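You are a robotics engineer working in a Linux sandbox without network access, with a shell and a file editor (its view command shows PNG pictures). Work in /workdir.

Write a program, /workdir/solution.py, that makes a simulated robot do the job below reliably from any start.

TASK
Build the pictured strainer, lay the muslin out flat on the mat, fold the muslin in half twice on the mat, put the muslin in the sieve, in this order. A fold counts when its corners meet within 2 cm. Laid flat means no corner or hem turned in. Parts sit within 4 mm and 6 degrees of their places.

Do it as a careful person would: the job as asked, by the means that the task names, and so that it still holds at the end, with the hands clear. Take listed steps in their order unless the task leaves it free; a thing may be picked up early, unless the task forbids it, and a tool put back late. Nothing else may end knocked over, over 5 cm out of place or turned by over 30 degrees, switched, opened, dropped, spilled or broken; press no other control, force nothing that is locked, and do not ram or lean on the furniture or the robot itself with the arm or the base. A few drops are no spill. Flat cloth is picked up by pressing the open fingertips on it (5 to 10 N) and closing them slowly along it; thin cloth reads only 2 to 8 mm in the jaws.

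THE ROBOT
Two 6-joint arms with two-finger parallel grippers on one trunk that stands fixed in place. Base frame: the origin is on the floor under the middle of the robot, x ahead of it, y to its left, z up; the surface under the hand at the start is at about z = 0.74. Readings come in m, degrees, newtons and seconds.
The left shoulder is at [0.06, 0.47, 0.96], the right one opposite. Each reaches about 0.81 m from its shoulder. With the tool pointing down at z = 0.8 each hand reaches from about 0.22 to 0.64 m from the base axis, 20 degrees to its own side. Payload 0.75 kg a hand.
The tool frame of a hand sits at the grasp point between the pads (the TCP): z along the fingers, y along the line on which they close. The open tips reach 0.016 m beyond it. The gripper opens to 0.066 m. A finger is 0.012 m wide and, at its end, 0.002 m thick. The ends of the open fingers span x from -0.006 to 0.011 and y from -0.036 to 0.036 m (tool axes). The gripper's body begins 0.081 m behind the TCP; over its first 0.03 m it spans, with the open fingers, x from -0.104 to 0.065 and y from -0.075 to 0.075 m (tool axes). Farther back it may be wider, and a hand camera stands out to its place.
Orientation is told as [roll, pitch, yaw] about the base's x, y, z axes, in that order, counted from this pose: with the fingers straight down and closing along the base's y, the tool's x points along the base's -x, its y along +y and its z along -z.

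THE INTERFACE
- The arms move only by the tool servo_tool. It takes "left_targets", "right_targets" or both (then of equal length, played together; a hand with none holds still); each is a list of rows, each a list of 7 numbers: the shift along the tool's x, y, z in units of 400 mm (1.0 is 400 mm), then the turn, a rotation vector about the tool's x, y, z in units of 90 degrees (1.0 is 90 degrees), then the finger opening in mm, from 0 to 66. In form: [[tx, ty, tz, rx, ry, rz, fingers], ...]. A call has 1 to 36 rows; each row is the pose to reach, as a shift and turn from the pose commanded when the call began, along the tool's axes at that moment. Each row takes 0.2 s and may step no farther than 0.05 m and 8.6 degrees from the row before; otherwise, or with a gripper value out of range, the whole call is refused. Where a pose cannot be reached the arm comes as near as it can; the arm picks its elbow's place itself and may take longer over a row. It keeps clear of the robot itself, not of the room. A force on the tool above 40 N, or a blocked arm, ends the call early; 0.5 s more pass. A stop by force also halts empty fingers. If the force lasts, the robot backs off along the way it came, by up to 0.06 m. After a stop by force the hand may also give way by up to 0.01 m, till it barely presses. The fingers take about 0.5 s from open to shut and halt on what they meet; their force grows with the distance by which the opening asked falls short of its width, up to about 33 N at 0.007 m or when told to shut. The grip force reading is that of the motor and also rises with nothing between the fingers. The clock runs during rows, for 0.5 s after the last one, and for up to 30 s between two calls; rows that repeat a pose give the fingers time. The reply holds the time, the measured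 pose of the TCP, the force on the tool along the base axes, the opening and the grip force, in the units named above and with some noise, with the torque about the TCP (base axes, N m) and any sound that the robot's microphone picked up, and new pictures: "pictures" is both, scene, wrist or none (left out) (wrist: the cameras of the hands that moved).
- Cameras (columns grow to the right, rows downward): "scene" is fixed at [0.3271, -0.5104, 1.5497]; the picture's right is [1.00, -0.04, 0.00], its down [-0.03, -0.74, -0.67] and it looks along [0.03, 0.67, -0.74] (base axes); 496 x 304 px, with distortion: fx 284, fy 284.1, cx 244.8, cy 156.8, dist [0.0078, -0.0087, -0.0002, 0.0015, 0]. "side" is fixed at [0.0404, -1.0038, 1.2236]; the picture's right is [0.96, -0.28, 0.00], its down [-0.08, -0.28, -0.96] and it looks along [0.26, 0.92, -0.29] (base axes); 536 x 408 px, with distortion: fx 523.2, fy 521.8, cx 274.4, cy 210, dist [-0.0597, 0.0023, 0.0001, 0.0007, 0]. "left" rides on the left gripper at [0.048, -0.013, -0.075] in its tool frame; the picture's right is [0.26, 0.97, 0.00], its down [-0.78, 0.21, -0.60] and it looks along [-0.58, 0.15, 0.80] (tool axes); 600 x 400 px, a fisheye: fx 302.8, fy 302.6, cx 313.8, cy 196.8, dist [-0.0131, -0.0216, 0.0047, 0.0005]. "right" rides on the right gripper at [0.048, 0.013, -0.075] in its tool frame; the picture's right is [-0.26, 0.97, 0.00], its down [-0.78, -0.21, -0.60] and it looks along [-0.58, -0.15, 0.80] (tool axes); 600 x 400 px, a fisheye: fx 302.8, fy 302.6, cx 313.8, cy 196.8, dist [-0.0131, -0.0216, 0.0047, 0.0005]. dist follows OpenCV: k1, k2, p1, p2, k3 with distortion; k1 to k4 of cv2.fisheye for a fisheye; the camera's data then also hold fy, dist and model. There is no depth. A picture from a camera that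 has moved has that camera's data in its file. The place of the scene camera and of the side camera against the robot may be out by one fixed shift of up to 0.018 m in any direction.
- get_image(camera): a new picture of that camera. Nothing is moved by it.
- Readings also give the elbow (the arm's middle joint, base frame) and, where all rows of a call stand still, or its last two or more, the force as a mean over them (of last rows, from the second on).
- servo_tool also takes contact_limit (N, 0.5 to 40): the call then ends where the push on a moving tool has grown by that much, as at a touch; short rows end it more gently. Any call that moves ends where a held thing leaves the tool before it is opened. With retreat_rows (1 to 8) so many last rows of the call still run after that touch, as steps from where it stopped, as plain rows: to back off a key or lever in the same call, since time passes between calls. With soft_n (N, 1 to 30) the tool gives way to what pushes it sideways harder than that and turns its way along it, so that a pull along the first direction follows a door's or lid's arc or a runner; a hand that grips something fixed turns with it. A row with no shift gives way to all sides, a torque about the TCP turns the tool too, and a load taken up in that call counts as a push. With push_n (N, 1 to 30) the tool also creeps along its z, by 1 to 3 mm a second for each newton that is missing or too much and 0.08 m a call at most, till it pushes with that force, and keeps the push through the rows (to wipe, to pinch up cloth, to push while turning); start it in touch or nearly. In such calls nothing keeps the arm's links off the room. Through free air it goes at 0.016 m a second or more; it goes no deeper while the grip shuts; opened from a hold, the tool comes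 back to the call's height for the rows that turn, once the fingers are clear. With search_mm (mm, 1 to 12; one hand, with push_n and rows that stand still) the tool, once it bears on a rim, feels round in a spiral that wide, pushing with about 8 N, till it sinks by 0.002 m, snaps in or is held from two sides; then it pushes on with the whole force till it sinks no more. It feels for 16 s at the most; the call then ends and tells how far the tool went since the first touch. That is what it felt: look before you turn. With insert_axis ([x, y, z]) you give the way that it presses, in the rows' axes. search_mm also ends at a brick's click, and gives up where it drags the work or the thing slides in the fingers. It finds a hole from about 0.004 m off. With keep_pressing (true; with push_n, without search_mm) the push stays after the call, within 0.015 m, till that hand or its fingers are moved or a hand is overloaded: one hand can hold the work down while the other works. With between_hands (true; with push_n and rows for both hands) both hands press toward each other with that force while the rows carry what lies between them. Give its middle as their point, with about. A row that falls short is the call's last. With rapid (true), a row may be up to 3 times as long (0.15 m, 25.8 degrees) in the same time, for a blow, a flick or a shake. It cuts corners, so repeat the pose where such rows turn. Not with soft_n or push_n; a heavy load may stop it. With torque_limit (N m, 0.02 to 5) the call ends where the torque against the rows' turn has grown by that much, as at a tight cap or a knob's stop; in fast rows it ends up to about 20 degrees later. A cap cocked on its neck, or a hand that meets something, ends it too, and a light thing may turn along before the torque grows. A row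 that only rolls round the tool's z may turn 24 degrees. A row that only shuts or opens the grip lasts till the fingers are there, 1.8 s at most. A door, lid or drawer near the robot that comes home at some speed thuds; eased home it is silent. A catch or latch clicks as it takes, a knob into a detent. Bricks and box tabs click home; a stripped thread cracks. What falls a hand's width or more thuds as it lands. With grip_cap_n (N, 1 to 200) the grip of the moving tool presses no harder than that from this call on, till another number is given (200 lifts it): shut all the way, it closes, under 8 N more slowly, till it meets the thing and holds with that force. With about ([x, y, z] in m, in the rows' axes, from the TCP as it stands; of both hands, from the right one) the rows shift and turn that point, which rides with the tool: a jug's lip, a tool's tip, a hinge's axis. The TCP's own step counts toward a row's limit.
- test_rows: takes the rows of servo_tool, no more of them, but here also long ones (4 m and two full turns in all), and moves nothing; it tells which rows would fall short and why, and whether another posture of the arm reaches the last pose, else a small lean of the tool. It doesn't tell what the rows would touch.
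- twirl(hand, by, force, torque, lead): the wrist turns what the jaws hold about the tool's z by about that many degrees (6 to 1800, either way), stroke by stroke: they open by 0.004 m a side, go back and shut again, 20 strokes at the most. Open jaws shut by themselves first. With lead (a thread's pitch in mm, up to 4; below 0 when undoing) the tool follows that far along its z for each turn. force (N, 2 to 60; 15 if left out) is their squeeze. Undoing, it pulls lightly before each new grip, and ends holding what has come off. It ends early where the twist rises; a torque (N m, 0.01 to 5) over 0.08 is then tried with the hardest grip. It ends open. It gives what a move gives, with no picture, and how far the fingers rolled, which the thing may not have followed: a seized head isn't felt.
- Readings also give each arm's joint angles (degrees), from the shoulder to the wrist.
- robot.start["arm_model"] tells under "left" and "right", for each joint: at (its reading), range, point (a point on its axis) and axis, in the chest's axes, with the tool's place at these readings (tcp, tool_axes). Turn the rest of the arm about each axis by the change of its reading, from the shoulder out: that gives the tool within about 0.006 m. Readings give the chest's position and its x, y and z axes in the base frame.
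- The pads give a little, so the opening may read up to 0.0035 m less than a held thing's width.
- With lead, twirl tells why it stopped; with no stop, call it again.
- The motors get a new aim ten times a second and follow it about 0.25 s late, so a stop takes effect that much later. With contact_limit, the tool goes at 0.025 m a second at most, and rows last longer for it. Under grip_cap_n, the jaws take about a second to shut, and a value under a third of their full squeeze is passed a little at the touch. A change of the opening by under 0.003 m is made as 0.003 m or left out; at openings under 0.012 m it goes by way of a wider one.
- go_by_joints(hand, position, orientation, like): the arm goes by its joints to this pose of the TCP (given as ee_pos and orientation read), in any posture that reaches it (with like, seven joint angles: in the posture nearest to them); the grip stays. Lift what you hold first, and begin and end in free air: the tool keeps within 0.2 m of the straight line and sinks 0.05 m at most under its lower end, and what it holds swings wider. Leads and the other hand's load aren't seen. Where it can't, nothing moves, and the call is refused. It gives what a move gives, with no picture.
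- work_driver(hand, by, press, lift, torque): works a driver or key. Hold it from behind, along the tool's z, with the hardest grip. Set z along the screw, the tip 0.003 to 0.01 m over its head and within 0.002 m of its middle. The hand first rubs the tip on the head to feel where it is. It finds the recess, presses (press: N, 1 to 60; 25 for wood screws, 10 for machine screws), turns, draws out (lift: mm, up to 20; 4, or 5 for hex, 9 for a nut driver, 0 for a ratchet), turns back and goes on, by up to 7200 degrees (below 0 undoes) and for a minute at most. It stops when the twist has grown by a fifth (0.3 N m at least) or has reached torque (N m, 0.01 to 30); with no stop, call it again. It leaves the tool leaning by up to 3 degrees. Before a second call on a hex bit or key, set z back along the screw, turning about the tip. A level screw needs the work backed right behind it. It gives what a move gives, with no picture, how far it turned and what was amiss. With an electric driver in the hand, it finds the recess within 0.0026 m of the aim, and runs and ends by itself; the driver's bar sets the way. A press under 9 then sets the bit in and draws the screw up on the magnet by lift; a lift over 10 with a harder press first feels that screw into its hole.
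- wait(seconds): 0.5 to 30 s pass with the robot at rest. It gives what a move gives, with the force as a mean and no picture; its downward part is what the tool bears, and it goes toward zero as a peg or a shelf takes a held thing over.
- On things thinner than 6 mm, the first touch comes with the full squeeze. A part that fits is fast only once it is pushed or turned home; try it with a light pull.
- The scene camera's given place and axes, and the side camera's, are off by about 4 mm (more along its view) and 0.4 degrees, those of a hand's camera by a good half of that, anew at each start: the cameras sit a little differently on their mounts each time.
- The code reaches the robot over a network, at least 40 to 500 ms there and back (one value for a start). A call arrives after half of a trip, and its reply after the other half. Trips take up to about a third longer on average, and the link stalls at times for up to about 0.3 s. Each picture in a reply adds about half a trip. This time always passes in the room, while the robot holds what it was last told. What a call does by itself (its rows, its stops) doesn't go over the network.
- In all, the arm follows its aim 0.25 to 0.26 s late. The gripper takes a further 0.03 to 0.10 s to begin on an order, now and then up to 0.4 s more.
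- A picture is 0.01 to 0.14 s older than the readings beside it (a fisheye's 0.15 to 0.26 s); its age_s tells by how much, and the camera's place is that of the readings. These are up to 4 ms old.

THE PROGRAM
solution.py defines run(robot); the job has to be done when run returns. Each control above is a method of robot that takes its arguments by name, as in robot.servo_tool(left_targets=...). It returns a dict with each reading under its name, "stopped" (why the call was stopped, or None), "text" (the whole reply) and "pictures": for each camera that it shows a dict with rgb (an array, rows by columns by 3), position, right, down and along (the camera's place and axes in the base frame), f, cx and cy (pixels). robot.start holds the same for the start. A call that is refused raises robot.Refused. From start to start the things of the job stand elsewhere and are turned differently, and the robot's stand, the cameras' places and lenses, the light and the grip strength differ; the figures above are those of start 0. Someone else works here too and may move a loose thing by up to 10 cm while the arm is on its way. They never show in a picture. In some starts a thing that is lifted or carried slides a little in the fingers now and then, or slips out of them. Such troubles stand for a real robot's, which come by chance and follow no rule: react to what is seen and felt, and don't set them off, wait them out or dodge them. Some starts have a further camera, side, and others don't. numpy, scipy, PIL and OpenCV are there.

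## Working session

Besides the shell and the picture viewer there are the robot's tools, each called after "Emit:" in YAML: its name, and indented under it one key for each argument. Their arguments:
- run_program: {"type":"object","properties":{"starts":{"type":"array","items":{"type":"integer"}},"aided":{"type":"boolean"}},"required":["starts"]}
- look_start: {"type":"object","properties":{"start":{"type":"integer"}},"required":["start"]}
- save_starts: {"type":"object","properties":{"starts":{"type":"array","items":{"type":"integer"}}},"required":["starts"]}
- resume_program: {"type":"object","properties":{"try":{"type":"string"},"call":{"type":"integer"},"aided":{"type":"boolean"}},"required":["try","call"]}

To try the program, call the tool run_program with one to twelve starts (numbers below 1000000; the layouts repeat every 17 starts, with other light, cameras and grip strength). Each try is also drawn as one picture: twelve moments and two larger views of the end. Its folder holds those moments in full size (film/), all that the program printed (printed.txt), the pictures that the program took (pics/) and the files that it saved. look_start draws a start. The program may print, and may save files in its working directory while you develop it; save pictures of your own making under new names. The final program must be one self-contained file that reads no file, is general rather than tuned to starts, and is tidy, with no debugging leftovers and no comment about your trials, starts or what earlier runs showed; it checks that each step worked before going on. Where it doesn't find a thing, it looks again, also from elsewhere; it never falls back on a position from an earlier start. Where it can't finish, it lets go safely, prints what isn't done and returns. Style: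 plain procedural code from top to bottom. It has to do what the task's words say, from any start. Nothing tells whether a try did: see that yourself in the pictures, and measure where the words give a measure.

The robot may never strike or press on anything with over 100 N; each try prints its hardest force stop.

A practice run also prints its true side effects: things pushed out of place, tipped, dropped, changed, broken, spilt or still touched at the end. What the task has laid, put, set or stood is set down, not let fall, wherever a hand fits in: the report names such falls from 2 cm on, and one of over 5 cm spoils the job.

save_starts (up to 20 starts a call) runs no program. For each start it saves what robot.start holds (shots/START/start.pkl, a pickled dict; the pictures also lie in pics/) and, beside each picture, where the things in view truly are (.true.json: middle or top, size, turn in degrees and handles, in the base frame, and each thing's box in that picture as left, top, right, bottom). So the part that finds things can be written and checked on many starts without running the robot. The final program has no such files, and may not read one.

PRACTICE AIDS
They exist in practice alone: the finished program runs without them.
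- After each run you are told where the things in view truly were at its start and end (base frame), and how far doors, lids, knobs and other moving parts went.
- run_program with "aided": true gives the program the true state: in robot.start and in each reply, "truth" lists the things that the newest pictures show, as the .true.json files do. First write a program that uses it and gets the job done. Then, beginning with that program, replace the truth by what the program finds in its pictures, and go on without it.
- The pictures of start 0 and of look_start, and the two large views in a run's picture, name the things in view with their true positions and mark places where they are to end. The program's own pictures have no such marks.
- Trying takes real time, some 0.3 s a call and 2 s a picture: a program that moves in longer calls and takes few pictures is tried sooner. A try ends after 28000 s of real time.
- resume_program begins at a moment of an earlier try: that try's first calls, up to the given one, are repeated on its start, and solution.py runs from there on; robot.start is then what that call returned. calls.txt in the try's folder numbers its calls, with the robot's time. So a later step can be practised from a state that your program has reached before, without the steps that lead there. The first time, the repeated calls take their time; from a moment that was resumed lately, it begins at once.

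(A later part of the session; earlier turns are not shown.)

```bash
cd /workdir; cat src/20_arm.py; cat devc.py; cat t12.py; cat t11.py; cat mk; cat dev.py
```

```text
# ---------------------------------------------------------------- arms

JOINTS = [0, 1, 3, 4, 5, 6]
OPEN = 66.0
STIFFNESS = np.degrees([4.2, 4.2, 3.8, 2.2, 2.2, 2.2])


def chain(arm, q):
    """The tool's pose at the joint angles q, and its Jacobian."""
    T, points, axes = np.eye(4), [], []
    for axis, point, turn in zip(arm["axes"], arm["points"], q - arm["at"]):
        points.append(apply(T, point))
        axes.append(T[:3, :3] @ axis)
        R = rot(axis * turn)
        T = T @ pose(R, point - R @ point)
    T = T @ arm["tool"]
    return T, np.c_[np.cross(axes, T[:3, 3] - np.array(points)), axes].T


def solve_joints(arm, T, q):
    """Joint angles near q that put the tool at T, or None."""
    for _ in range(40):
        now, J = chain(arm, q)
        miss = np.r_[T[:3, 3] - now[:3, 3], rotvec(T[:3, :3] @ now[:3, :3].T)]
        if np.abs(miss).max() < 2e-6:
            return q
        step = np.linalg.solve(J.T @ J + 1e-7 * np.eye(6), J.T @ miss)
        q = q + step * min(1.0, 0.3 / np.abs(step).max())
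        q[2] = max(q[2], np.radians(13.0))
    return None


def fresh_joints(arm, T):
    """Joint angles for T with the elbow up and the wrist bent down, or None."""
    side = SIDES[arm["hand"]]
    way = bearing(apply(T, [0, 0, -0.2]) - arm["points"][1])
    roll = wrap(np.arctan2(-T[0, 1], T[1, 1]) - way)
    return solve_joints(arm, T, np.array([-side * way, 0.3, 1.3, 0.0, 1.3, side * roll]))


def reachable(arm, T):
    q = fresh_joints(arm, T)
    return (q is not None and q[2] > np.radians(30.0) and q[4] > np.radians(15.0)
            and bool(np.all((q > arm["range"][:, 0] + 0.1) & (q < arm["range"][:, 1] - 0.1))))


def within_reach(arm, T):
    """T, drawn toward the shoulder if the arm is too short for it."""
    span = apply(T, [0, 0, -0.2]) - arm["points"][1]
    return shifted(T, -unit(span) * max(np.linalg.norm(span) - 0.598, 0.0))


def new_arm(start, hand):
    model, chest = start["arm_model"][hand], np.array(start["chest position"])
    axes = rot(rotvec(np.array(model["tool_axes"]).T @ DOWN)) @ DOWN
    return {"hand": hand, "at": np.radians(model["at"])[JOINTS], "range": np.radians(model["range"])[JOINTS],
            "axes": unit(np.array(model["axis"])[JOINTS]), "points": np.array(model["point"])[JOINTS] + chest,
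            "tool": pose(axes, np.array(model["tcp"]) + chest),
            "trim": np.zeros((2, 6)), "load": 0.0, "grip": OPEN, "lost_aim": True}


def take_readings(w, reply):
    w["reply"] = reply
    for hand in HANDS:
        arm = w[hand]
        roll, pitch, yaw = np.radians(reply[hand + "_orientation"])
        arm["read"] = pose(tool_axes(yaw, pitch, roll), reply[hand + "_ee_pos"])
        coarse = np.radians(reply[hand + "_joint angles"])[JOINTS]
        fine = solve_joints(arm, arm["read"], coarse)
        arm["q"] = fine if fine is not None and np.abs(fine - coarse).max() < 0.02 else coarse
        arm["opening"] = reply[hand + "_opening"]
        arm["force"] = np.array(reply.get(hand + "_mean force", reply[hand + "_wrist_force"]))


def arm_errors(w, hand, state=None):
    """What the filter holds of an arm: its joints' errors, its camera mount's error, and its height error."""
    own = (w["state"] if state is None else state)[13 * HANDS.index(hand):]
    return own[:6], own[6:12], own[12]


def tool(w, hand, q=None, state=None):
    """Where the tool truly is at these joint readings."""
    joints, _, height = arm_errors(w, hand, state)
    return raised(chain(w[hand], (w[hand]["q"] if q is None else q) + joints)[0], height)


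def readings_for(w, hand, T, near):
    """The joint readings at which the tool truly is at T."""
    joints, _, height = arm_errors(w, hand)
    q = solve_joints(w[hand], within_reach(w[hand], raised(T, -height)), near + joints)
    if q is None:
        raise GiveUp("the %s arm cannot reach %s" % (hand, np.round(T[:3, 3], 2)))
    return q - joints


def reset_aim(w, hand):
    """Stay in place by an absolute command, after which the arm's aim is known again."""
    arm = w[hand]
    q = arm["q"] - softness(arm, arm["q"])[0]
    aim = chain(arm, q)[0]
    R = aim[:3, :3] @ DOWN
    angles = np.degrees([np.arctan2(R[2, 1], R[2, 2]), -np.arcsin(R[2, 0]), np.arctan2(R[1, 0], R[0, 0])])
    try:
        take_readings(w, w["robot"].go_by_joints(hand=hand, position=aim[:3, 3].tolist(), orientation=angles.tolist(),
                                                 like=np.insert(np.degrees(q), 2, 0.0).tolist()))
    except w["robot"].Refused:
        return
    arm["aim"], arm["lost_aim"] = aim, False


def regain_aims(w, hands):
    for hand in hands:
        if w[hand]["lost_aim"]:
            reset_aim(w, hand)


def play(w, aims, grips, **options):
    """Send each hand's list of aims and openings; tell whether they all ran."""
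    count = len(next(iter(aims.values())))
    for first in range(0, count, 36):
        rows = {}
        for hand in aims:
            steps = [to6(inv(w[hand]["aim"]) @ T) for T in aims[hand][first:first + 36]]
            rows[hand + "_targets"] = [[*map(float, v[:3] / 0.4), *map(float, v[3:] / (np.pi / 2)), float(g)]
                                       for v, g in zip(steps, grips[hand][first:])]
        shown = options.get("pictures", "none") if first + 36 >= count else "none"
        reply = w["robot"].servo_tool(**rows, **{**options, "pictures": shown})
        take_readings(w, reply)
        for hand in aims:
            arm = w[hand]
            arm["aim"], arm["grip"] = aims[hand][:first + 36][-1], grips[hand][:first + 36][-1]
            if reply["stopped"] or "push_n" in options or hand + " hand out of reach" in reply["text"]:
                arm["aim"], arm["lost_aim"] = arm["read"], True
            if reply["stopped"]:
                arm["grip"] = grips[hand][0]
        if reply["stopped"]:
            return False
    return True


def split_turn(arm, T):
    """A tool's lean as a rotation vector, and its yaw counted from the way that the arm reaches out."""
    lean = lean_of(-T[:3, 2])
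    R, way = rot(-lean) @ T[:3, :3], bearing(apply(T, [0, 0, -0.2]) - arm["points"][1])
    return np.r_[lean[:2], way + wrap(np.arctan2(-R[0, 1], R[1, 1]) - way)]


def turn_between(arm, A, B):
    return np.linalg.norm(split_turn(arm, B) - split_turn(arm, A))


def swung(arm, A, B, share):
    """A pose on the way from A to B, turning the way round that the wrist allows."""
    turn = split_turn(arm, A) * (1 - share) + split_turn(arm, B) * share
    return pose(rot([turn[0], turn[1], 0.0]) @ tool_axes(turn[2]), A[:3, 3] + (B[:3, 3] - A[:3, 3]) * share)


def lay_path(w, starts, goals, step):
    """Cut the straight lines through each hand's goals into rows, the same number for all hands."""
    paths = {hand: [starts[hand]] for hand in goals}
    for leg in range(len(next(iter(goals.values())))):
        ends = {hand: (paths[hand][-1], goals[hand][leg]) for hand in goals}
        count = max(max(np.linalg.norm(B[:3, 3] - A[:3, 3]) / step, turn_between(w[hand], A, B) / min(0.125, step * 6))
                    for hand, (A, B) in ends.items())
        count = max(int(np.ceil(count)), 1)
        for hand, (A, B) in ends.items():
            paths[hand] += [swung(w[hand], A, B, k / count) for k in range(1, count + 1)]
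    for path in paths.values():
        path.insert(-1, between(path[-2], path[-1], 0.7))
    return paths


def softness(arm, q):
    """How far each joint sags under gravity, and how far it trails its aim because of friction."""
    shoulder, elbow, wrist = -chain(arm, q)[1][2, [1, 2, 4]]
    torque = 19.1 * shoulder - 7.6 * elbow - 7.2 * wrist + arm["load"] * shoulder
    sag = np.array([0.0, 0.1 + 0.19 * torque, 0.25, 0.0, 0.05, 0.0])
    drag = np.array([0.12, 0.48 + 0.096 * abs(torque), 0.46, 0.08, 0.26, 0.11])
    return np.radians(sag), np.radians(drag)


def lead_friction(w, hand, path, force):
    """Aims that make the joints follow the path in spite of their friction, and the ways they turn last."""
    arm = w[hand]
    q, slack, way, angles, ways = arm["q"], arm["q"], np.zeros(6), [], []
    for T in path:
        q = readings_for(w, hand, T, q)
        moving = np.abs(q - slack) > 0.001
        way = np.where(moving, np.sign(q - slack), way)
        slack = np.where(moving, q - way * 0.001, slack)
        angles.append(q)
        ways.append(way)
    ways[0] = ways[1]
    aims = []
    for q, turning in zip(angles + [angles[-1]] * 2, ways + [way, 0 * way]):
        sag, drag = softness(arm, q)
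        trim = arm["trim"].mean(0) + turning * (arm["trim"][1] - arm["trim"][0]) / 2
        push = force @ chain(arm, q)[1][:3] / STIFFNESS
        aims.append(chain(arm, q - sag + turning * drag + trim + push)[0])
    return aims, angles[-1], way


def pressing_aim(arm, q, force):
    """The aim that makes the tool, when it rests on something at the joint readings q, bear down with this force."""
    sag, drag = softness(arm, q)
    torques = -force * chain(arm, q)[1][2]
    return chain(arm, q - sag + torques / STIFFNESS + 0.5 * drag * (np.arange(6) == 1))[0]


def within_row_limits(w, aims):
    """Put in extra rows wherever a step is too long for one."""
    out = {hand: [w[hand]["aim"]] for hand in aims}
    for row in range(len(next(iter(aims.values())))):
        sizes = [to6(inv(out[hand][-1]) @ aims[hand][row]) for hand in aims]
        count = 1 + int(max(max(np.linalg.norm(v[:3]) / 0.048, np.linalg.norm(v[3:]) / 0.145) for v in sizes))
        for hand in aims:
            last = out[hand][-1]
            out[hand] += [between(last, aims[hand][row], k / count) for k in range(1, count + 1)]
    return {hand: rows[1:] for hand, rows in out.items()}


def move_hands(w, goals, step=0.035, grip=None, learn=False, forces=None, **options):
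    """Move the tools along straight lines through their goals; tell whether the move ran to its end.

    `grip` is one opening, or each hand's openings in the last rows; `forces` is what each hand exerts on the way."""
    paths = lay_path(w, {hand: tool(w, hand) for hand in goals}, goals, step)
    plans = {hand: lead_friction(w, hand, paths[hand], forces[hand] if forces else np.zeros(3)) for hand in goals}
    aims = within_row_limits(w, {hand: plans[hand][0] for hand in goals})
    lasts = grip if isinstance(grip, dict) else {hand: [w[hand]["grip"] if grip is None else grip] for hand in goals}
    grips = {hand: ([lasts[hand][0]] * len(aims[hand]) + lasts[hand])[-len(aims[hand]):] for hand in goals}
    done = play(w, aims, grips, **options)
    for hand, (_, wanted, way) in plans.items():
        arm = w[hand]
        if done and learn and not arm["lost_aim"]:
            limit = 0.6 * softness(arm, wanted)[1] + 0.001
            arm["trim"] = np.clip(arm["trim"] + 0.5 * (wanted - arm["q"]) * np.array([way < 0, way > 0]), -limit, limit)
    return done


def move(w, hand, *goals, **options):
    return move_hands(w, {hand: list(goals)}, **options)


def miss_of(w, hand, goal, point=(0, 0, 0)):
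    """How far a point that rides with the tool is from its goal."""
    return apply(tool(w, hand), point) - apply(goal, point)


def settle(w, hand, goal, tolerance=0.001, point=(0, 0, 0), tries=4, **options):
    """Creep to the goal in free air until the readings agree with it."""
    for _ in range(tries):
        miss = miss_of(w, hand, goal, point)
        if np.linalg.norm(miss * [1, 1, 0.5]) < tolerance:
            return True
        move(w, hand, goal, step=0.008, learn=True, **options)
    return False


def set_grips(w, hands, opening, **options):
    """Change the opening while the arms stand still."""
    return play(w, {hand: [w[hand]["aim"]] * 2 for hand in hands}, dict.fromkeys(hands, [opening] * 2), **options)

LAYOUT = {(0.409, 0.009): 0, (0.404, 0.049): 1, (0.41, 0.046): 2, (0.428, 0.028): 3, (0.417, 0.051): 4, (0.396, 0.011): 5, (0.397, 0.057): 6, (0.42, 0.081): 7, (0.381, 0.051): 8, (0.424, 0.059): 9, (0.388, 0.019): 10, (0.423, 0.035): 11, (0.439, 0.06): 12, (0.403, 0.031): 13, (0.408, 0.027): 14, (0.409, 0.026): 15, (0.433, 0.051): 16}
rad = np.radians
def truth(w, name):
    return [t for t in w["reply"].get("truth", []) if t["name"] == name and "centre" in t]
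MAT_SHAPE = lambda e: silhouette(rectangle(.15, .15, 0, BLUER, .01), .004, e)
def cloth_state(w, tag=""):
    for t in truth(w, "muslin"):
        c = np.array(t["own_corners"]); w["true_corners"] = c; w["open"] = t.get("lies_open")
        print("  cloth", tag, t["own_corners"], t.get("lies_open"), t.get("top_z"), np.linalg.norm(c - np.roll(c, -1, 0), axis=1).round(3))
        return c
    print("  cloth", tag, "not in view"); return w["true_corners"]

def show_map(w, views, cloth, tr=(), box=(.18, .7, -.36, .26)):
    col = np.zeros(MAP_XY.shape[:2] + (3,)); n = np.zeros(MAP_XY.shape[:2])
    for v in views:
        c, s = overhead(v, .745); col += c * s[..., None]; n += s
    im = np.ascontiguousarray((col / np.maximum(n, 1)[..., None]).clip(0, 255).astype(np.uint8))
    P = lambda p: tuple(np.round((np.asarray(p[:2]) - MAP_START) / CELL).astype(int)[::-1].tolist())
    if cloth:
        for p in cloth['outline']: cv2.circle(im, P(p), 0, (255, 0, 0))
        for j in jutting_points(cloth):
            cv2.line(im, P(j['point']), P(j['point'] + .02 * heading(j['inward'])), (0, 160, 0), 1); cv2.circle(im, P(j['point']), int(2 + 6 * j['likeness']), (0, 160, 0), 1)
    for t in tr:
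        if t['name'] == 'muslin':
            for c in t['own_corners']: cv2.drawMarker(im, P(c), (255, 0, 255), cv2.MARKER_TILTED_CROSS, 7)
    w["_map"] = (im, P, box, "%.2f" % cloth['share'] if cloth else '-')
def save_map(w, marks=(), text=""):
    im, P, box, t = w.pop("_map"); im = im.copy()
    for p in marks: cv2.line(im, P(p[0]), P(p[1]), (0, 0, 255), 5)
    a, b = P([box[0], box[2]]), P([box[1], box[3]])
    im = np.ascontiguousarray(im[a[1]:b[1], a[0]:b[0]][::-1, ::-1]); cv2.putText(im, "%d: %s %s" % (len(_LOG), t, text), (4, 18), 0, .55, (255, 0, 0), 2)
    cv2.imwrite("map_%03d.png" % len(_LOG), im[..., ::-1])
_find_cloth = find_cloth
def find_cloth(w, views):
    c = _find_cloth(w, views); show_map(w, views, c, w["reply"].get("truth", [])); return c
_pinch = pinch
def pinch(w, grasps):
    if "_map" in w: save_map(w, [[apply(g["pose"], TIP + [0, s * opening_for(g) / 2000, 0]) for s in (-1, 1)] for g in grasps.values()])
    r = _pinch(w, grasps); cloth_state(w, "pinched"); return r
def checkpoint(w, tag):
    print("checkpoint", tag); _pickle.dump({k: v for k, v in w.items() if k not in ("robot", "reply", "_map", "last_fit")}, open("ck_%03d.pkl" % len(_LOG), "wb"))
def aided_start(robot):
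    w = new_world(robot); w["chance"] = np.random.default_rng(int(robot.start["left_ee_pos"][0] * 1e4)); w["true_corners"] = None
    mat, base = truth(w, "mat")[0], truth(w, "strainer base")[0]; sv = [t for t in truth(w, "sieve") if t["centre"][2] > .75][0]; w["var"] = LAYOUT[tuple(mat["centre"][:2])]
    for hand in HANDS: reset_aim(w, hand)
    assume(w, "mat", upright(*mat["centre"][:2], .744, wrap(rad(mat["yaw"]), np.pi / 2)), .0004, .0004, .005)
    w["blocks"]["strainer"] = (upright(*base["centre"][:2], .868, rad(base["yaw"])), .122, .096)
    w["blocks"]["sieve"] = (upright(*base["centre"][:2], .892, rad(base["yaw"])), .088, .088)
    m = place_of(w, "mat")[:3, 3]; w["cloth_limit"] = base["centre"][1] - .125
    for v in watch(w, {h: watch_pose(w, h, m, SIDES[h] * 1.0, .33, .55) for h in HANDS}): observe(w, v, "mat", mat_shape)
    for v in watch(w, {h: watch_pose(w, h, m, -SIDES[h] * 1.75, .4, .42) for h in HANDS}): observe(w, v, "mat", mat_shape)
    feel_height(w, {h: hold_pose(w, h, apply(lay_frame(w), [-.03, SIDES[h] * .1, 0]), yaw_of(lay_frame(w))) for h in HANDS}, MAT_TOP)
    w["held_at"] = []; w["doubled"] = False; w["true_sieve"] = sv
    return w

def resumed(robot, path):
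    w = _pickle.load(open("/workdir/runs/" + path, "rb")); w["robot"] = robot; take_readings(w, robot.start)
    for h in HANDS: reset_aim(w, h)
    return w
_SHOTS = []
def snap(w, hand, point, tag, size=70, view=None):
    v = view or look(w, hand); u = pixels(v, np.array(point))
    im = cv2.resize(cv2.getRectSubPix(v["rgb"], (2 * size, 2 * size), tuple(map(float, u))), (220, 220), interpolation=cv2.INTER_CUBIC)
    im = np.ascontiguousarray((255 * (im[::-1, ::-1] / 255.) ** 1.5).astype(np.uint8)); cv2.putText(im, tag, (3, 14), 0, .5, (255, 0, 0), 1); _SHOTS.append(im)
    M = np.zeros((220 * ((len(_SHOTS) + 7) // 8), 1760, 3), np.uint8)
    for k, i in enumerate(_SHOTS): M[k // 8 * 220:k // 8 * 220 + 220, k % 8 * 220:k % 8 * 220 + 220] = i
    cv2.imwrite("snaps.png", M[..., ::-1])

def variant():
    import os
    for k in range(99):
        try: os.close(os.open("/workdir/lock/%d" % k, os.O_CREAT | os.O_EXCL)); print("variant", k, _time.time()); return k
        except FileExistsError: pass

def see(w, target):
    cloth = look_at_cloth(w, target); cloth_state(w, "seen %.2f" % cloth["share"])
    corners, miss = four_sides(cloth); gaps = corner_gaps(cloth)[1]
    print("quad", miss, side_lengths(corners), "gaps", (gaps * 1e3).round())
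    return cloth, corners, miss, gaps

TRUE_NAME = {"base": "strainer base", "dish": "drip dish", "can": "catch can", "hopper": "tin hopper", "sieve": "sieve", "mat": "mat", **dict.fromkeys(POSTS, "strainer post")}
def part_state(w, name, tag, held=None):
    T = tool(w, "left") @ held if held is not None else place_of(w, name); th = THINGS[name]
    c = apply(T, [0, 0, (th["above"] - th["below"]) / 2]); b = truth(w, "strainer base"); ts = truth(w, TRUE_NAME[name])
    if not ts: print("  true", name, tag, "not in view"); return
    t = min(ts, key=lambda t: np.linalg.norm(t["centre"] - c))
    if b: w["true_base"] = b[0]
    b = w["true_base"]; B = upright(*b["centre"][:2], .756, rad(b["yaw"])); own = place_of(w, "base"); own = upright(*own[:3, 3], yaw_of(B) + wrap(yaw_of(own) - yaw_of(B), np.pi))
    print("  true", name, tag, "in base", (apply(inv(B), t["centre"]) * 1e3).round(1), "yaw", wrap(rad(t["yaw"] - b["yaw"]), th["period"] or 7).round(3), "tilt", t.get("tilt"), "believed", (apply(inv(own), c) * 1e3).round(1), "tilt", np.degrees(np.arccos(min(T[2, 2], 1))).round(1), "base", b["centre"], b["yaw"])
def run(robot):
    w = aided_start(robot); w["_built"] = False; w["_var"] = w["var"]; cloth_trials(w, w["var"])

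VARIANTS = [((-.009, .035, .035), .06, 7., 0), ((-.008, .05, .05), .03, 7., 0), ((-.008, .027, .027), .02, 11., 0), ((-.008, .05, .05), .0, 11., 0)]
def use(k):
    global END_SCOOP, SCOOP_TILT, PINCH_PUSH, ARC
    END_SCOOP, SCOOP_TILT, PINCH_PUSH, ARC = VARIANTS[k % len(VARIANTS)] if k is not None else ((-.008, .035, .035), .06, 7., 0)
def layers(w, p, way):
    """(lower, upper) true corner indices nearest the point, and how far the lower juts out"""
    c = w["true_corners"]; lo = min(w["_lower"], key=lambda i: np.linalg.norm(c[i] - p)); up = min((i for i in range(4) if i not in w["_lower"]), key=lambda i: np.linalg.norm(c[i] - p))
    return lo, up, (c[up] - c[lo]) @ way
_fold_first = fold_first
def fold_first(w, cloth):
    c = w["true_corners"].copy(); _fold_first(w, cloth)
    if "_way" in w: w["_lower"] = list(np.argsort((c - c.mean(0)) @ w["_way"])[2:]); print("lower", w["_lower"])
_layer_left = layer_left
def layer_left(w, hand, edge, way):
    r = _layer_left(w, hand, edge, way); c = w["true_corners"]; lo, up, jut, z0 = w["_before"]
    print("TRIAL", w["_tag"], "jut %.0f z0 %s -> lower %.0f upper %.0f" % (jut * 1e3, z0, c[lo][2] * 1e3 - 744, c[up][2] * 1e3 - 744), "open %.1f" % (w[hand]["opening"] * 1e3), "camera", "LEFT" if r else "both")
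    return r
def before(w, edge, way, tag):
    lo, up, jut = layers(w, edge, way); w["_before"] = lo, up, jut, (w["true_corners"][[lo, up], 2] * 1e3 - 744).round(); w["_tag"] = tag
def trial(w, cloth, place, var, n, iron):
    c = corners_of(cloth); cs = w["closed_side"]; al = np.cross(UP, cs); al *= np.sign(al[0])
    o = sorted(sorted(c, key=lambda p: p @ cs)[:2], key=lambda p: p @ al); cl = sorted(sorted(c, key=lambda p: p @ cs)[2:], key=lambda p: p @ al)
    edge, way, far = [(o[1] + .42 * (cl[1] - o[1]), unit(o[0] - o[1]), .24), (o[0] + .42 * (cl[0] - o[0]), unit(o[1] - o[0]), .24),
                      (o[0] + .24 * (o[1] - o[0]), unit(cl[0] - o[0]), .2), (o[0] + .76 * (o[1] - o[0]), unit(cl[1] - o[1]), .2)][place]
    use(var)
    opts = [(g["cost"], h, g) for h in HANDS for g in grasps_at(w, h, edge, way, END_SCOOP)]
    if not opts or not on_one_level(w, edge, way, END_SCOOP): print("no grasp"); return True
    _, h, g = min(opts, key=lambda o: o[0]); before(w, edge, way, "var %d place %d n %d iron %d pitch %.0f" % (var % len(VARIANTS), place, n, iron, np.degrees(tilt_of(g["pose"] @ pose(DOWN)))))
    come_over(w, {h: g["pose"]}, {h: [opening_for(g)]}); close_on_cloth(w, {h: g})
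    L = far - 2 * END_SCOOP[2]; route = [shifted(g["held"], way * L * (1 - np.cos(np.pi * s)) / 2 + UP * (.012 * s + .38 * L * np.sin(np.pi * s))) for s in (.1, .2, .3)]
    route = [within_reach(w[h], T) for T in route]
    carry(w, {h: route}, .014); cloth_state(w, "lifted"); left = layer_left(w, h, edge, way)
    carry(w, {h: route[1::-1] + [shifted(g["held"], .003 * UP - .002 * way)]}, .014)
    if iron or not left: let_go(w, {h: -way}, .036, IRON, {h: raised(g["held"], .003)})
    else: set_grips(w, [h], 12.); rise(w, [h], .07, step=.015)
    use(None); return not left
_fold_second = fold_second
def fold_second(w, cloth):
    use(w["_var"]); w["_n"] += 1
    c = corners_of(cloth); al = np.cross(UP, w["closed_side"]); al *= np.sign(al[0])
    before(w, c.mean(0) + .12 * al, -al, "var %d real n %d" % (w["_var"] % len(VARIANTS), w["_n"]))
    _fold_second(w, cloth); use(None)
    if w["_n"] % 2 == 0: w["_var"] += 1
class Late(Exception): pass
_search = search_cloth
def search_cloth(w):
    if _NOW["t"] > w["_until"]: raise Late()
    c = _search(w); checkpoint(w, "seen"); return c
def loosely(cloth, n):
    s = np.sort(side_lengths(four_sides(cloth)[0])); return np.abs(s - (.12, .12, .24 / n, .24 / n)).max() < .035
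def second(w, cloth):
    w["_n"] = 0
    for _ in range(4):
        if loosely(cloth, 1): fold_second(w, cloth); cloth = search_cloth(w); print("FOLD2", has_folds(cloth, 2)); 
    return cloth
def into_sieve(w, cloth):
    if w["_built"]: recheck(w, "sieve")
    else:
        sv = [t for t in truth(w, "sieve") if t["centre"][2] > .75]
        if not sv: return
        assume(w, "sieve", upright(*sv[0]["centre"][:2], sv[0]["centre"][2] + .017, rad(sv[0]["yaw"])))
    print("SIEVE", put_in_sieve(w, cloth)); cloth_state(w, "end")
    for turn in (.5, -.8): view_of(w, place_of(w, "sieve")[:3, 3], turn, .25); cloth_state(w, "end")
def run(robot):
    w = new_world(robot); w["true_base"] = truth(w, "strainer base")[0]; w["true_corners"] = None; v = w["_var"] = LAYOUT[tuple(truth(w, "mat")[0]["centre"][:2])]
    regain_aims(w, HANDS); survey(w); touch_mat(w, ["left"]); w["_built"] = False
    try: build_strainer(w); w["_built"] = True
    except Exception: print("GIVEUP", _tb.format_exc()[-300:]); regain_aims(w, HANDS); rise(w, ["left"], .08, grip=40.)
    print("BUILT", w["_built"]); turn_to_mat(w)
    cloth_trials(w, v)
def cloth_trials(w, v):
    t0 = _NOW["t"]; w["_until"] = t0 + 800
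    try:
        cloth = lay_flat(w, search_cloth(w)); print("FLAT")
        for _ in range(2):
            if has_folds(cloth, 0): fold_first(w, cloth); cloth = search_cloth(w); print("FOLD1", has_folds(cloth, 1))
        if _NOW["t"] < t0 + 300:
            cloth = second(w, cloth)
            if v % 3 == 1 and loosely(cloth, 2): return into_sieve(w, cloth)
            cloth = lay_flat(w, cloth); print("FLAT AGAIN")
            fold_first(w, cloth); cloth = search_cloth(w); print("FOLD1", has_folds(cloth, 1))
        for place in range(4):
            for n in range(2):
                if not loosely(cloth, 1) or _NOW["t"] > t0 + 680: break
                ok = trial(w, cloth, place, v + 1 + place, n, (v // 4 + place) % 2); cloth = search_cloth(w)
                if ok: break
        cloth = second(w, cloth)
        if loosely(cloth, 2): into_sieve(w, cloth)
    except Late: print("LATE")
#!/bin/bash
cat src/[1-8]*.py devc.py "$@" dev.py > solution.py && python3 -c "import ast;ast.parse(open('solution.py').read())"

# ---- development wrapper
import pickle as _pickle, traceback as _tb, time as _time, builtins as _b
_LOG = []
_OUT = []
_NOW = {"t": 0}
def print(*a):
    _OUT.append("[%3d %5.1f] " % (len(_LOG), _NOW["t"]) + " ".join(str(np.round(x, 4)) if isinstance(x, (np.ndarray, float)) else str(x) for x in a))
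def _strip(r):
    r = dict(r); r["pictures"] = {c: {k: v for k, v in p.items() if k != "rgb"} for c, p in r.get("pictures", {}).items()}
    return r
class _Rec:
    def __init__(s, robot): s.r = robot; s.start = robot.start; s.Refused = robot.Refused
    def __getattr__(s, name):
        def call(**k):
            try: r = getattr(s.r, name)(**k)
            except s.Refused as e:
                _LOG.append((name, k, {"refused": str(e)})); print("REFUSED", name, str(e)); raise
            _LOG.append((name, k, _strip(r))); _NOW["t"] = r.get("t", _NOW["t"])
            if r.get("stopped"): print("stopped:", r["stopped"])
            return r
        return call
_run = run
def run(robot):
    np.set_printoptions(precision=4, suppress=True, linewidth=200)
    t0 = _time.time(); c0 = _time.process_time()
    try: _run(_Rec(robot))
    except Exception: _OUT.append(_tb.format_exc()); _b.print(_OUT[-1][-400:])
    _pickle.dump((_strip(robot.start), _LOG), open("log.pkl", "wb"))
    open("log.txt", "w").write("\n".join(_OUT) + "\n")
    _b.print("wall %.0f cpu %.0f" % (_time.time() - t0, _time.process_time() - c0), _OUT[-1][-150:] if _OUT else "")
```

```bash
cd /workdir; cat src/10_geom.py src/40_space.py src/45_map.py; cat t15.py t16.py
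```

```text
import cv2
import numpy as np

TABLE, TABLE_EDGE = 0.74, 0.222
HANDS = ("left", "right")
SIDES = {"left": 1.0, "right": -1.0}
DOWN = np.diag([-1.0, 1.0, -1.0])
UP = np.array([0.0, 0.0, 1.0])


class GiveUp(Exception):
    """A step cannot be finished."""


# ---------------------------------------------------------------- poses

def rot(vector):
    return cv2.Rodrigues(np.asarray(vector, float))[0]


def rotvec(R):
    skew = np.array([R[2, 1] - R[1, 2], R[0, 2] - R[2, 0], R[1, 0] - R[0, 1]]) / 2
    sine, cosine = np.linalg.norm(skew), (np.trace(R) - 1) / 2
    if cosine < -0.99:
        return cv2.Rodrigues(np.ascontiguousarray(R))[0].ravel()
    return skew * np.arctan2(sine, cosine) / max(sine, 1e-15)


def pose(R=np.eye(3), p=(0, 0, 0)):
    T = np.eye(4)
    T[:3, :3], T[:3, 3] = R, p
    return T


def inv(T):
    return pose(T[:3, :3].T, -T[:3, :3].T @ T[:3, 3])


def apply(T, points):
    return np.asarray(points, float) @ T[:3, :3].T + T[:3, 3]


def from6(v):
    return pose(rot(v[3:]), v[:3])


def to6(T):
    return np.r_[T[:3, 3], rotvec(T[:3, :3])]


def upright(x, y, z, yaw=0.0):
    return pose(rot(UP * yaw), (x, y, z))


def shifted(T, shift):
    return pose(T[:3, :3], T[:3, 3] + shift)


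def raised(T, height):
    return shifted(T, UP * height)


def yaw_of(T):
    return np.arctan2(T[1, 0], T[0, 0])


def lean_of(axis):
    """The rotation vector that turns the vertical into this axis."""
    return unit(np.cross(UP, axis)) * np.arccos(np.clip(axis[2], -1, 1))


def wrap(angle, period=2 * np.pi):
    return (angle + period / 2) % period - period / 2


def unit(v):
    return v / (np.linalg.norm(v, axis=-1, keepdims=True) + 1e-12)


def heading(angle):
    return np.array([np.cos(angle), np.sin(angle), 0.0])


def bearing(v):
    return np.arctan2(v[1], v[0])


def tool_axes(yaw=0.0, pitch=0.0, roll=0.0):
    return rot(UP * yaw) @ rot([0, pitch, 0]) @ rot([roll, 0, 0]) @ DOWN


def between(A, B, share):
    turn = rotvec(A[:3, :3].T @ B[:3, :3])
    return pose(A[:3, :3] @ rot(turn * share), A[:3, 3] + (B[:3, 3] - A[:3, 3]) * share)


def spread(*sigmas):
    return np.diag(np.concatenate([np.atleast_1d(s) for s in sigmas]) ** 2.0)



# ---------------------------------------------------------------- room to move

TIP = np.array([0.002, 0.0, 0.015])
HAND_BALLS = np.array([[0.003, 0, -0.015, 0.016], [0.003, -0.02, -0.05, 0.024], [0.003, 0.02, -0.05, 0.024],
                       [0, -0.052, -0.088, 0.028], [0, 0, -0.088, 0.03], [0, 0.052, -0.088, 0.028],
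                       [0.045, 0, -0.086, 0.024], [-0.05, 0, -0.13, 0.026], [-0.092, 0, -0.122, 0.03],
                       [0, 0, -0.13, 0.042], [0, 0, -0.17, 0.04], [0, 0, -0.2, 0.04]])
PLATFORM = (upright(-0.122, 0.0, 0.84), 0.3, 0.6)


def at_tip(R, point):
    """The tool's pose with these axes and its fingertips at the point."""
    return pose(R, np.asarray(point, float) - R @ TIP)


def tip_of(T):
    return apply(T, TIP)


def outward(w, hand, point):
    return bearing(np.asarray(point) - w[hand]["points"][1])


def arm_balls(w, hand, T):
    """Balls (x, y, z, radius) that cover the hand at T and its forearm."""
    shoulder, wrist = w[hand]["points"][1], apply(T, [0, 0, -0.2])
    span = wrist - shoulder
    rise = np.sqrt(max(0.303 ** 2 - span @ span / 4, 0.0))
    elbow = shoulder + span / 2 + rise * unit(UP - unit(span) * unit(span)[2])
    forearm = wrist + np.linspace(0.15, 1.0, 6)[:, None] * (elbow - wrist)
    return np.vstack([np.c_[apply(T, HAND_BALLS[:, :3]), HAND_BALLS[:, 3]], np.c_[forearm, np.full(6, 0.045)]])


def room_left(balls, blocks):
    """The least gap between the balls and upright blocks, each given as (pose of its top, half length, half width)."""
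    gaps = [balls[3:, 2] - balls[3:, 3] - TABLE]
    for top, half_x, half_y in [*blocks, PLATFORM]:
        local = apply(inv(top), balls[:, :3])
        beyond = np.c_[np.abs(local[:, :2]) - [half_x, half_y], local[:, 2]]
        gaps.append(np.linalg.norm(np.maximum(beyond, 0), axis=1) - balls[:, 3])
    return min(gap.min() for gap in gaps)


def gap_between(a, b):
    return (np.linalg.norm(a[:, None, :3] - b[None, :, :3], axis=2) - a[:, None, 3] - b[None, :, 3]).min()


def fits(w, hand, T, margin=0.012):
    """Whether the arm can hold the tool at T with joints to spare, clear of what stands on the table."""
    if np.linalg.norm(apply(T, [0, 0, -0.2]) - w[hand]["points"][1]) > 0.585:
        return False
    return room_left(arm_balls(w, hand, T), w["blocks"].values()) > margin and reachable(w[hand], T)


def hold_pose(w, hand, point, yaw, pitch=0.0, margin=0.012):
    """The pose that fits with the fingertips at the point, leaning least from this yaw and pitch; or None."""
    way = outward(w, hand, point)
    for lean in np.radians(np.arange(0, 66, 5)):
        for turn in (0.0, np.pi, 0.8, -0.8, 2.3, -2.3) if 0 < lean < 0.55 else (0.0,):
            T = at_tip(rot(heading(way + turn - np.pi / 2) * lean) @ tool_axes(yaw, pitch), point)
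            if fits(w, hand, T, margin):
                return T
    return None


def watch_pose(w, hand, target, turn, distance, least=0.0, ahead=0.3):
    """A pose that fits, from which the hand's camera looks down on the target as steeply as it can."""
    way = outward(w, hand, target)
    in_tool = w[hand]["mount"][:3, 3] + distance * np.array([-np.sin(ahead), 0.0, np.cos(ahead)])
    for lean in np.arange(least, 1.1, 0.07):
        R = rot(heading(way - np.pi / 2) * lean) @ tool_axes(way + turn, ahead)
        T = pose(R, np.asarray(target, float) - R @ in_tool)
        if fits(w, hand, T, 0.03):
            return T
    return None


def park(w, hand):
    return pose(tool_axes(-SIDES[hand] * 1.3, -0.2), [0.32, SIDES[hand] * 0.33, 1.05])


def clearance(w, poses):
    """The least gap that the hands, at these poses or where they are, leave to each other and to what stands there."""
    balls = [arm_balls(w, hand, poses[hand] if hand in poses else tool(w, hand)) for hand in HANDS]
    return min(gap_between(*balls), *(room_left(own, w["blocks"].values()) for own in balls))


def tightest(w, starts, route):
    paths, still = lay_path(w, starts, route, 0.04), {hand: tool(w, hand) for hand in HANDS}
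    return min(clearance(w, {**still, **dict(zip(paths, poses))}) for poses in zip(*paths.values()))


def travel(w, goals, then=None, **options):
    """Take the hands to their goals through free air, by a detour if the straight way is too tight."""
    regain_aims(w, goals)
    starts = {hand: tool(w, hand) for hand in goals}
    enough, routes = min(0.02, clearance(w, goals) - 0.002, clearance(w, starts) - 0.002), []
    for aside, up in ((0, 0), (0.04, 0), (0, 0.06), (0.08, 0), (0.06, 0.08), (0.12, 0.04), (0, 0.16), (0.12, 0.16)):
        route = {hand: [shifted(T, [0, SIDES[hand] * aside, up]) for T in (starts[hand], goal) if aside or up] + [goal]
                 for hand, goal in goals.items()}
        routes.append((tightest(w, starts, route), route))
        if routes[-1][0] >= enough:
            break
    route = max(routes, key=lambda pair: pair[0])[1]
    if max(r[0] for r in routes) < enough: print("TIGHT", max(r[0] for r in routes))  # DEV
    return move_hands(w, {hand: route[hand] + (then[hand] if then else []) for hand in goals}, **{"step": 0.042, **options})


def learn_touch(w, hand, height, doubt=0.0007):
    """Update the filter with the fingertips being at this height."""
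    def tip_height(state):
        return tip_of(tool(w, hand, state=state))[2]

    J = np.array([tip_height(w["state"] + 1e-6 * d) - tip_height(w["state"]) for d in np.eye(len(w["state"]))]) / 1e-6
    gain = w["doubt"] @ J / (J @ w["doubt"] @ J + doubt ** 2)
    print("touch", hand, (tip_height(w["state"]) - height) * 1e3, np.sqrt(J @ w["doubt"] @ J) * 1e3)  # DEV
    w["state"] = w["state"] + gain * (height - tip_height(w["state"]))
    w["doubt"] = w["doubt"] - np.outer(gain, J @ w["doubt"])


def press(w, force, openings):
    """Bear down with this force where the tools are, while each hand's fingers take its openings."""
    aims = within_row_limits(w, {hand: [pressing_aim(w[hand], w[hand]["q"], force)] * len(own) for hand, own in openings.items()})
    return play(w, aims, {hand: [own[0]] * (len(aims[hand]) - len(own)) + own for hand, own in openings.items()})


def watch(w, poses):
    """Go to these poses with open fingers and take a view from each."""
    if not travel(w, poses, grip=OPEN, pictures="wrist"):
        rise(w, poses, 0.06)
        travel(w, poses, grip=OPEN, pictures="wrist")
    pictures = w["reply"]["pictures"]
    return [make_view(w, hand, pictures[hand]) if hand in pictures else look(w, hand) for hand in poses]


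def rise(w, hands, height, **options):
    return move_hands(w, {hand: [raised(tool(w, hand), height)] for hand in hands}, **options)


def touch_down(w, poses):
    """Lower the tools to these poses, and on by small steps until something holds them back."""
    goals = {hand: raised(T, -0.003) for hand, T in poses.items()}
    for _ in range(8):
        move_hands(w, {hand: [T] for hand, T in goals.items()}, step=0.005)
        print("down", *[(h, round(miss_of(w, h, T, TIP)[2] * 1e3, 1), w[h]["force"][2]) for h, T in goals.items()])  # DEV
        goals = {hand: raised(T, -0.004) for hand, T in goals.items() if miss_of(w, hand, T, TIP)[2] < 0.002}
        if not goals:
            break


def feel_height(w, spots, height):
    """Touch a bare surface of known height with the shut fingertips, to learn where these are."""
    travel(w, {hand: raised(T, 0.07) for hand, T in spots.items()}, {hand: [raised(T, 0.018)] for hand, T in spots.items()},
           grip=0.0, learn=True)
    touch_down(w, {hand: raised(T, 0.009) for hand, T in spots.items()})
    press(w, 6.0, dict.fromkeys(spots, [0.0] * 2))
    for hand in spots:
        learn_touch(w, hand, height)
    rise(w, spots, 0.07)


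# ---------------------------------------------------------------- the table from above
# A map is an array over the table: its rows run along x and its columns along y.

CELL = 0.0015
MAP_START, MAP_END = np.array([0.18, -0.48]), np.array([0.78, 0.86])
MAP_XY = np.stack(np.meshgrid(*map(np.arange, MAP_START, MAP_END, [CELL, CELL]), indexing="ij"), -1)


def overhead(view, z):
    """The view's colours laid on the map at height z, and which cells it sees."""
    coarse = MAP_START + CELL * (np.stack(np.indices(-(-np.array(MAP_XY.shape[:2]) // 4)), -1) * 4 + 1.5)
    local = apply(inv(view["camera"]), np.dstack([coarse, np.full(coarse.shape[:2], z)]))
    uv = cv2.resize(project(view, local), None, fx=4, fy=4)[:MAP_XY.shape[0], :MAP_XY.shape[1]]
    near = np.linalg.norm(MAP_XY - view["camera"][:2, 3], axis=2) < 2.0 * (view["camera"][2, 3] - z)
    return sample(view["smooth"], uv), (sample(view["free"], uv, cv2.INTER_NEAREST) > 0) & near


def covered(T, half_x, half_y):
    """The cells inside a rectangle."""
    local = (MAP_XY - T[:2, 3]) @ T[:2, :2]
    return (np.abs(local[..., 0]) < half_x) & (np.abs(local[..., 1]) < half_y)


def tidy(mask, opening=2, closing=2):
    mask = cv2.morphologyEx(mask.astype(np.uint8), cv2.MORPH_OPEN, disc(opening))
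    return cv2.morphologyEx(mask, cv2.MORPH_CLOSE, disc(closing))


def patches(mask):
    """The outlines of a map's patches, counter-clockwise and in metres, largest first, each with its area."""
    found = []
    for contour in cv2.findContours(mask.astype(np.uint8), cv2.RETR_EXTERNAL, cv2.CHAIN_APPROX_NONE)[0]:
        points = MAP_START + CELL * contour[:, 0, ::-1]
        area = cv2.contourArea(points.astype(np.float32), True)
        found.append((abs(area), points if area > 0 else points[::-1]))
    return sorted(found, key=lambda patch: -patch[0])


def without_surroundings(w, view, above=TABLE, spared=None):
    """A copy of the view with the other arm masked, and what stands higher than `above`."""
    view = dict(view, free=view["free"].copy(), camera=camera_pose(w, view))
    to_camera = inv(view["camera"])
    for *middle, radius in view["other arm"]:
        hide(view, apply(to_camera, middle + 1.4 * radius * np.vstack([np.eye(3), -np.eye(3)])))
    for name, (top, half_x, half_y) in w["blocks"].items():
        if name != spared and top[2, 3] > above:
            corners = [[x, y, z] for x in (-half_x, half_x) for y in (-half_y, half_y) for z in (0, above - top[2, 3])]
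            hide(view, apply(to_camera @ top, corners))
    return view

def rel(w, tag, origin=None):
    c = cloth_state(w, tag); d = np.linalg.norm(c[:, None] - c[None], axis=2)
    print("   SPREAD", tag, "max %.0f" % (d.max() * 1e3), "pairs", (np.sort(d, 1)[:, 1] * 1e3).round(), "z", (c[:, 2] * 1e3 - 744).round())
def tipped(w, hand, R, point, way, angle):
    for own in np.arange(angle, -0.9, -0.05):
        T = at_tip(rot(np.cross(UP, way) * own) @ R, point)
        if fits(w, hand, T, 0.004): return T
def arc_route(w, hand, held, way, start, goal):
    first = tip_of(held); span = goal - start - (2 * (first - start) @ way + FOLD_SHORT) * way
    route = [tipped(w, hand, held[:3, :3], first + span * (1 - np.cos(np.pi * s)) / 2 + UP * (.009 * s + .38 * (span @ way) * np.sin(np.pi * s)), way, 0.) for s in np.linspace(.1, 1, 10)]
    return route if all(T is not None for T in route) else None
def shot(w, other, p, tag):
    rel(w, tag); snap(w, other, p, tag, 55)
def scoop_shut(w, grasps):
    touch_down(w, {hand: grasp["pose"] for hand, grasp in grasps.items()})
    press(w, PINCH_PUSH, {hand: [opening_for(grasp)] for hand, grasp in grasps.items()})
    goals, grips = {}, {}
    for hand, grasp in grasps.items():
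        grips[hand] = [*np.linspace(opening_for(grasp), 13.0, 6), 0.0, 0.0, 0.0]
        sunk = miss_of(w, hand, grasp["pose"], TIP)[2]
        goals[hand] = [raised(closing_pose(grasp, grip), sunk) for grip in grips[hand][1:7]]
    move_hands(w, goals, step=0.012, grip=grips, forces=dict.fromkeys(grasps, -PINCH_PUSH * UP))
    for h, g in grasps.items(): print('shut', h, w[h]['opening'], miss_of(w, h, g["held"], TIP) * 1e3, w[h]['force'])
def fold_slide(w, cloth, hand, first=.014, last=.072):
    other = [h for h in HANDS if h != hand][0]; c = corners_of(cloth); cs = w["closed_side"]
    (o1, o2), (k1, k2) = [sorted(p, key=lambda p: -SIDES[hand] * p[1]) for p in np.reshape(sorted(c, key=lambda p: p @ cs), (2, 2, 3))]
    v = unit(o1 - k1); way = unit(k2 + o2 - k1 - o1); s = last / np.linalg.norm(o1 - k1)
    start, goal = k1 + s * (o1 - k1), k2 + s * (o2 - k2)
    g = min(grasps_at(w, hand, k1 + first * v, way, SCOOP), key=lambda g: g["cost"])
    held = shifted(g["held"], (last - first) * v); route = arc_route(w, hand, held, way, start, goal)
    print("slide", hand, k1, start, goal, np.degrees(split_turn(w[hand], g["pose"])).round(), np.degrees(split_turn(w[hand], route[-1])).round())
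    eye = watch_pose(w, other, start, 0., .36, .6)
    travel(w, {hand: raised(g["pose"], .08), other: eye}, {hand: [raised(g["pose"], .014)], other: [eye]}, grip={hand: [28.], other: [OPEN]}, learn=True)
    scoop_shut(w, {hand: g}); move(w, hand, raised(g["held"], .005), step=.005, grip=0.); print("lifted", w[hand]["opening"], miss_of(w, hand, g["held"], TIP) * 1e3); shot(w, other, start, "scooped")
    set_grips(w, [hand], 13.); move(w, hand, raised(held, .004), step=.008); print("slid", miss_of(w, hand, held, TIP) * 1e3); shot(w, other, start, "slid")
    set_grips(w, [hand], 0.); carry(w, {hand: route[:3]}, .014); print("lifted", w[hand]["opening"]); shot(w, other, start, "lifted")
    eye = watch_pose(w, other, goal, 0., .3, .8)
    travel(w, {other: eye if eye is not None and clearance(w, {other: eye, hand: route[-1]}) > .01 else park(w, other)})
    carry(w, {hand: route[3:]}, .014); settle(w, hand, route[-1], 0.002, TIP, 1); print("turned", miss_of(w, hand, route[-1], TIP) * 1e3); shot(w, other, goal, "down")
    let_go(w, {hand: way}, .03, poses={hand: route[-1]}); shot(w, other, goal, "released")
    return other, o2, k2, way, v
def close_ups(w, hand, corner, inward):
    for turn, dist, least in ((0., .13, 0.), (1.2, .13, .4)):
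        T = watch_pose(w, hand, corner + .015 * inward + UP * .02, turn, dist, least, ahead=.35)
        if T is not None: watch(w, {hand: T})
def run(robot):
    w = resumed(robot, "032_start5/ck_016.pkl"); var = variant()
    cloth = search_cloth(w)
    other, o2, k2, way, v = fold_slide(w, cloth, "right")
    inward = unit(-way - .5 * v)
    opts = grasps_at(w, other, o2 - .012 * v, -way, SMOOTHING)
    smooth_corners(w, {other: min(opts, key=lambda g: g["cost"])}); rel(w, "smoothed")
    close_ups(w, other, o2, inward); checkpoint(w, "quarter")

def own_shot(w, hand, tag):
    rel(w, tag); snap(w, hand, tip_of(tool(w, hand)) + UP * .004, tag, 75)
def sweep(w, hand, g, push, steps, tag):
    sunk = miss_of(w, hand, g["pose"], TIP)[2]
    for grip in steps:
        T = raised(closing_pose(g, grip), sunk)
        move_hands(w, {hand: [T]}, step=.004, grip=grip, forces={hand: -push * UP}); print("at", grip, w[hand]["opening"], miss_of(w, hand, T, TIP) * 1e3, w[hand]["force"]); own_shot(w, hand, "%s %d" % (tag, grip))
def end_points(w, cloth, hand, last):
    c = corners_of(cloth); cs = w["closed_side"]
    (o1, o2), (k1, k2) = [sorted(p, key=lambda p: -SIDES[hand] * p[1]) for p in np.reshape(sorted(c, key=lambda p: p @ cs), (2, 2, 3))]
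    s = last / np.linalg.norm(o1 - k1)
    return k1 + s * (o1 - k1), k2 + s * (o2 - k2), unit(k2 + o2 - k1 - o1), unit(o1 - k1), o2
def run(robot):
    global SCOOP_TILT
    w = resumed(robot, "032_start5/ck_016.pkl"); var = variant(); hand = "right"
    cloth = search_cloth(w); start, goal, way, v, o2 = end_points(w, cloth, hand, .07)
    style, SCOOP_TILT, push = [((-.008, .027, .027), .02, 11.)][var]
    g = min(grasps_at(w, hand, start, way, style), key=lambda g: g["cost"])
    print("start", start, way); come_over(w, {hand: g["pose"]}, {hand: [opening_for(g)]})
    touch_down(w, {hand: g["pose"]}); press(w, push, {hand: [opening_for(g)]}); own_shot(w, hand, "pressed")
    sweep(w, hand, g, push, (29., 25., 21., 17., 13., 0.), "a")
    route = arc_route(w, hand, g["held"], way, start, goal)
    carry(w, {hand: route[:1]}, .014); own_shot(w, hand, "up1"); carry(w, {hand: route[1:3]}, .014); own_shot(w, hand, "up3")
```

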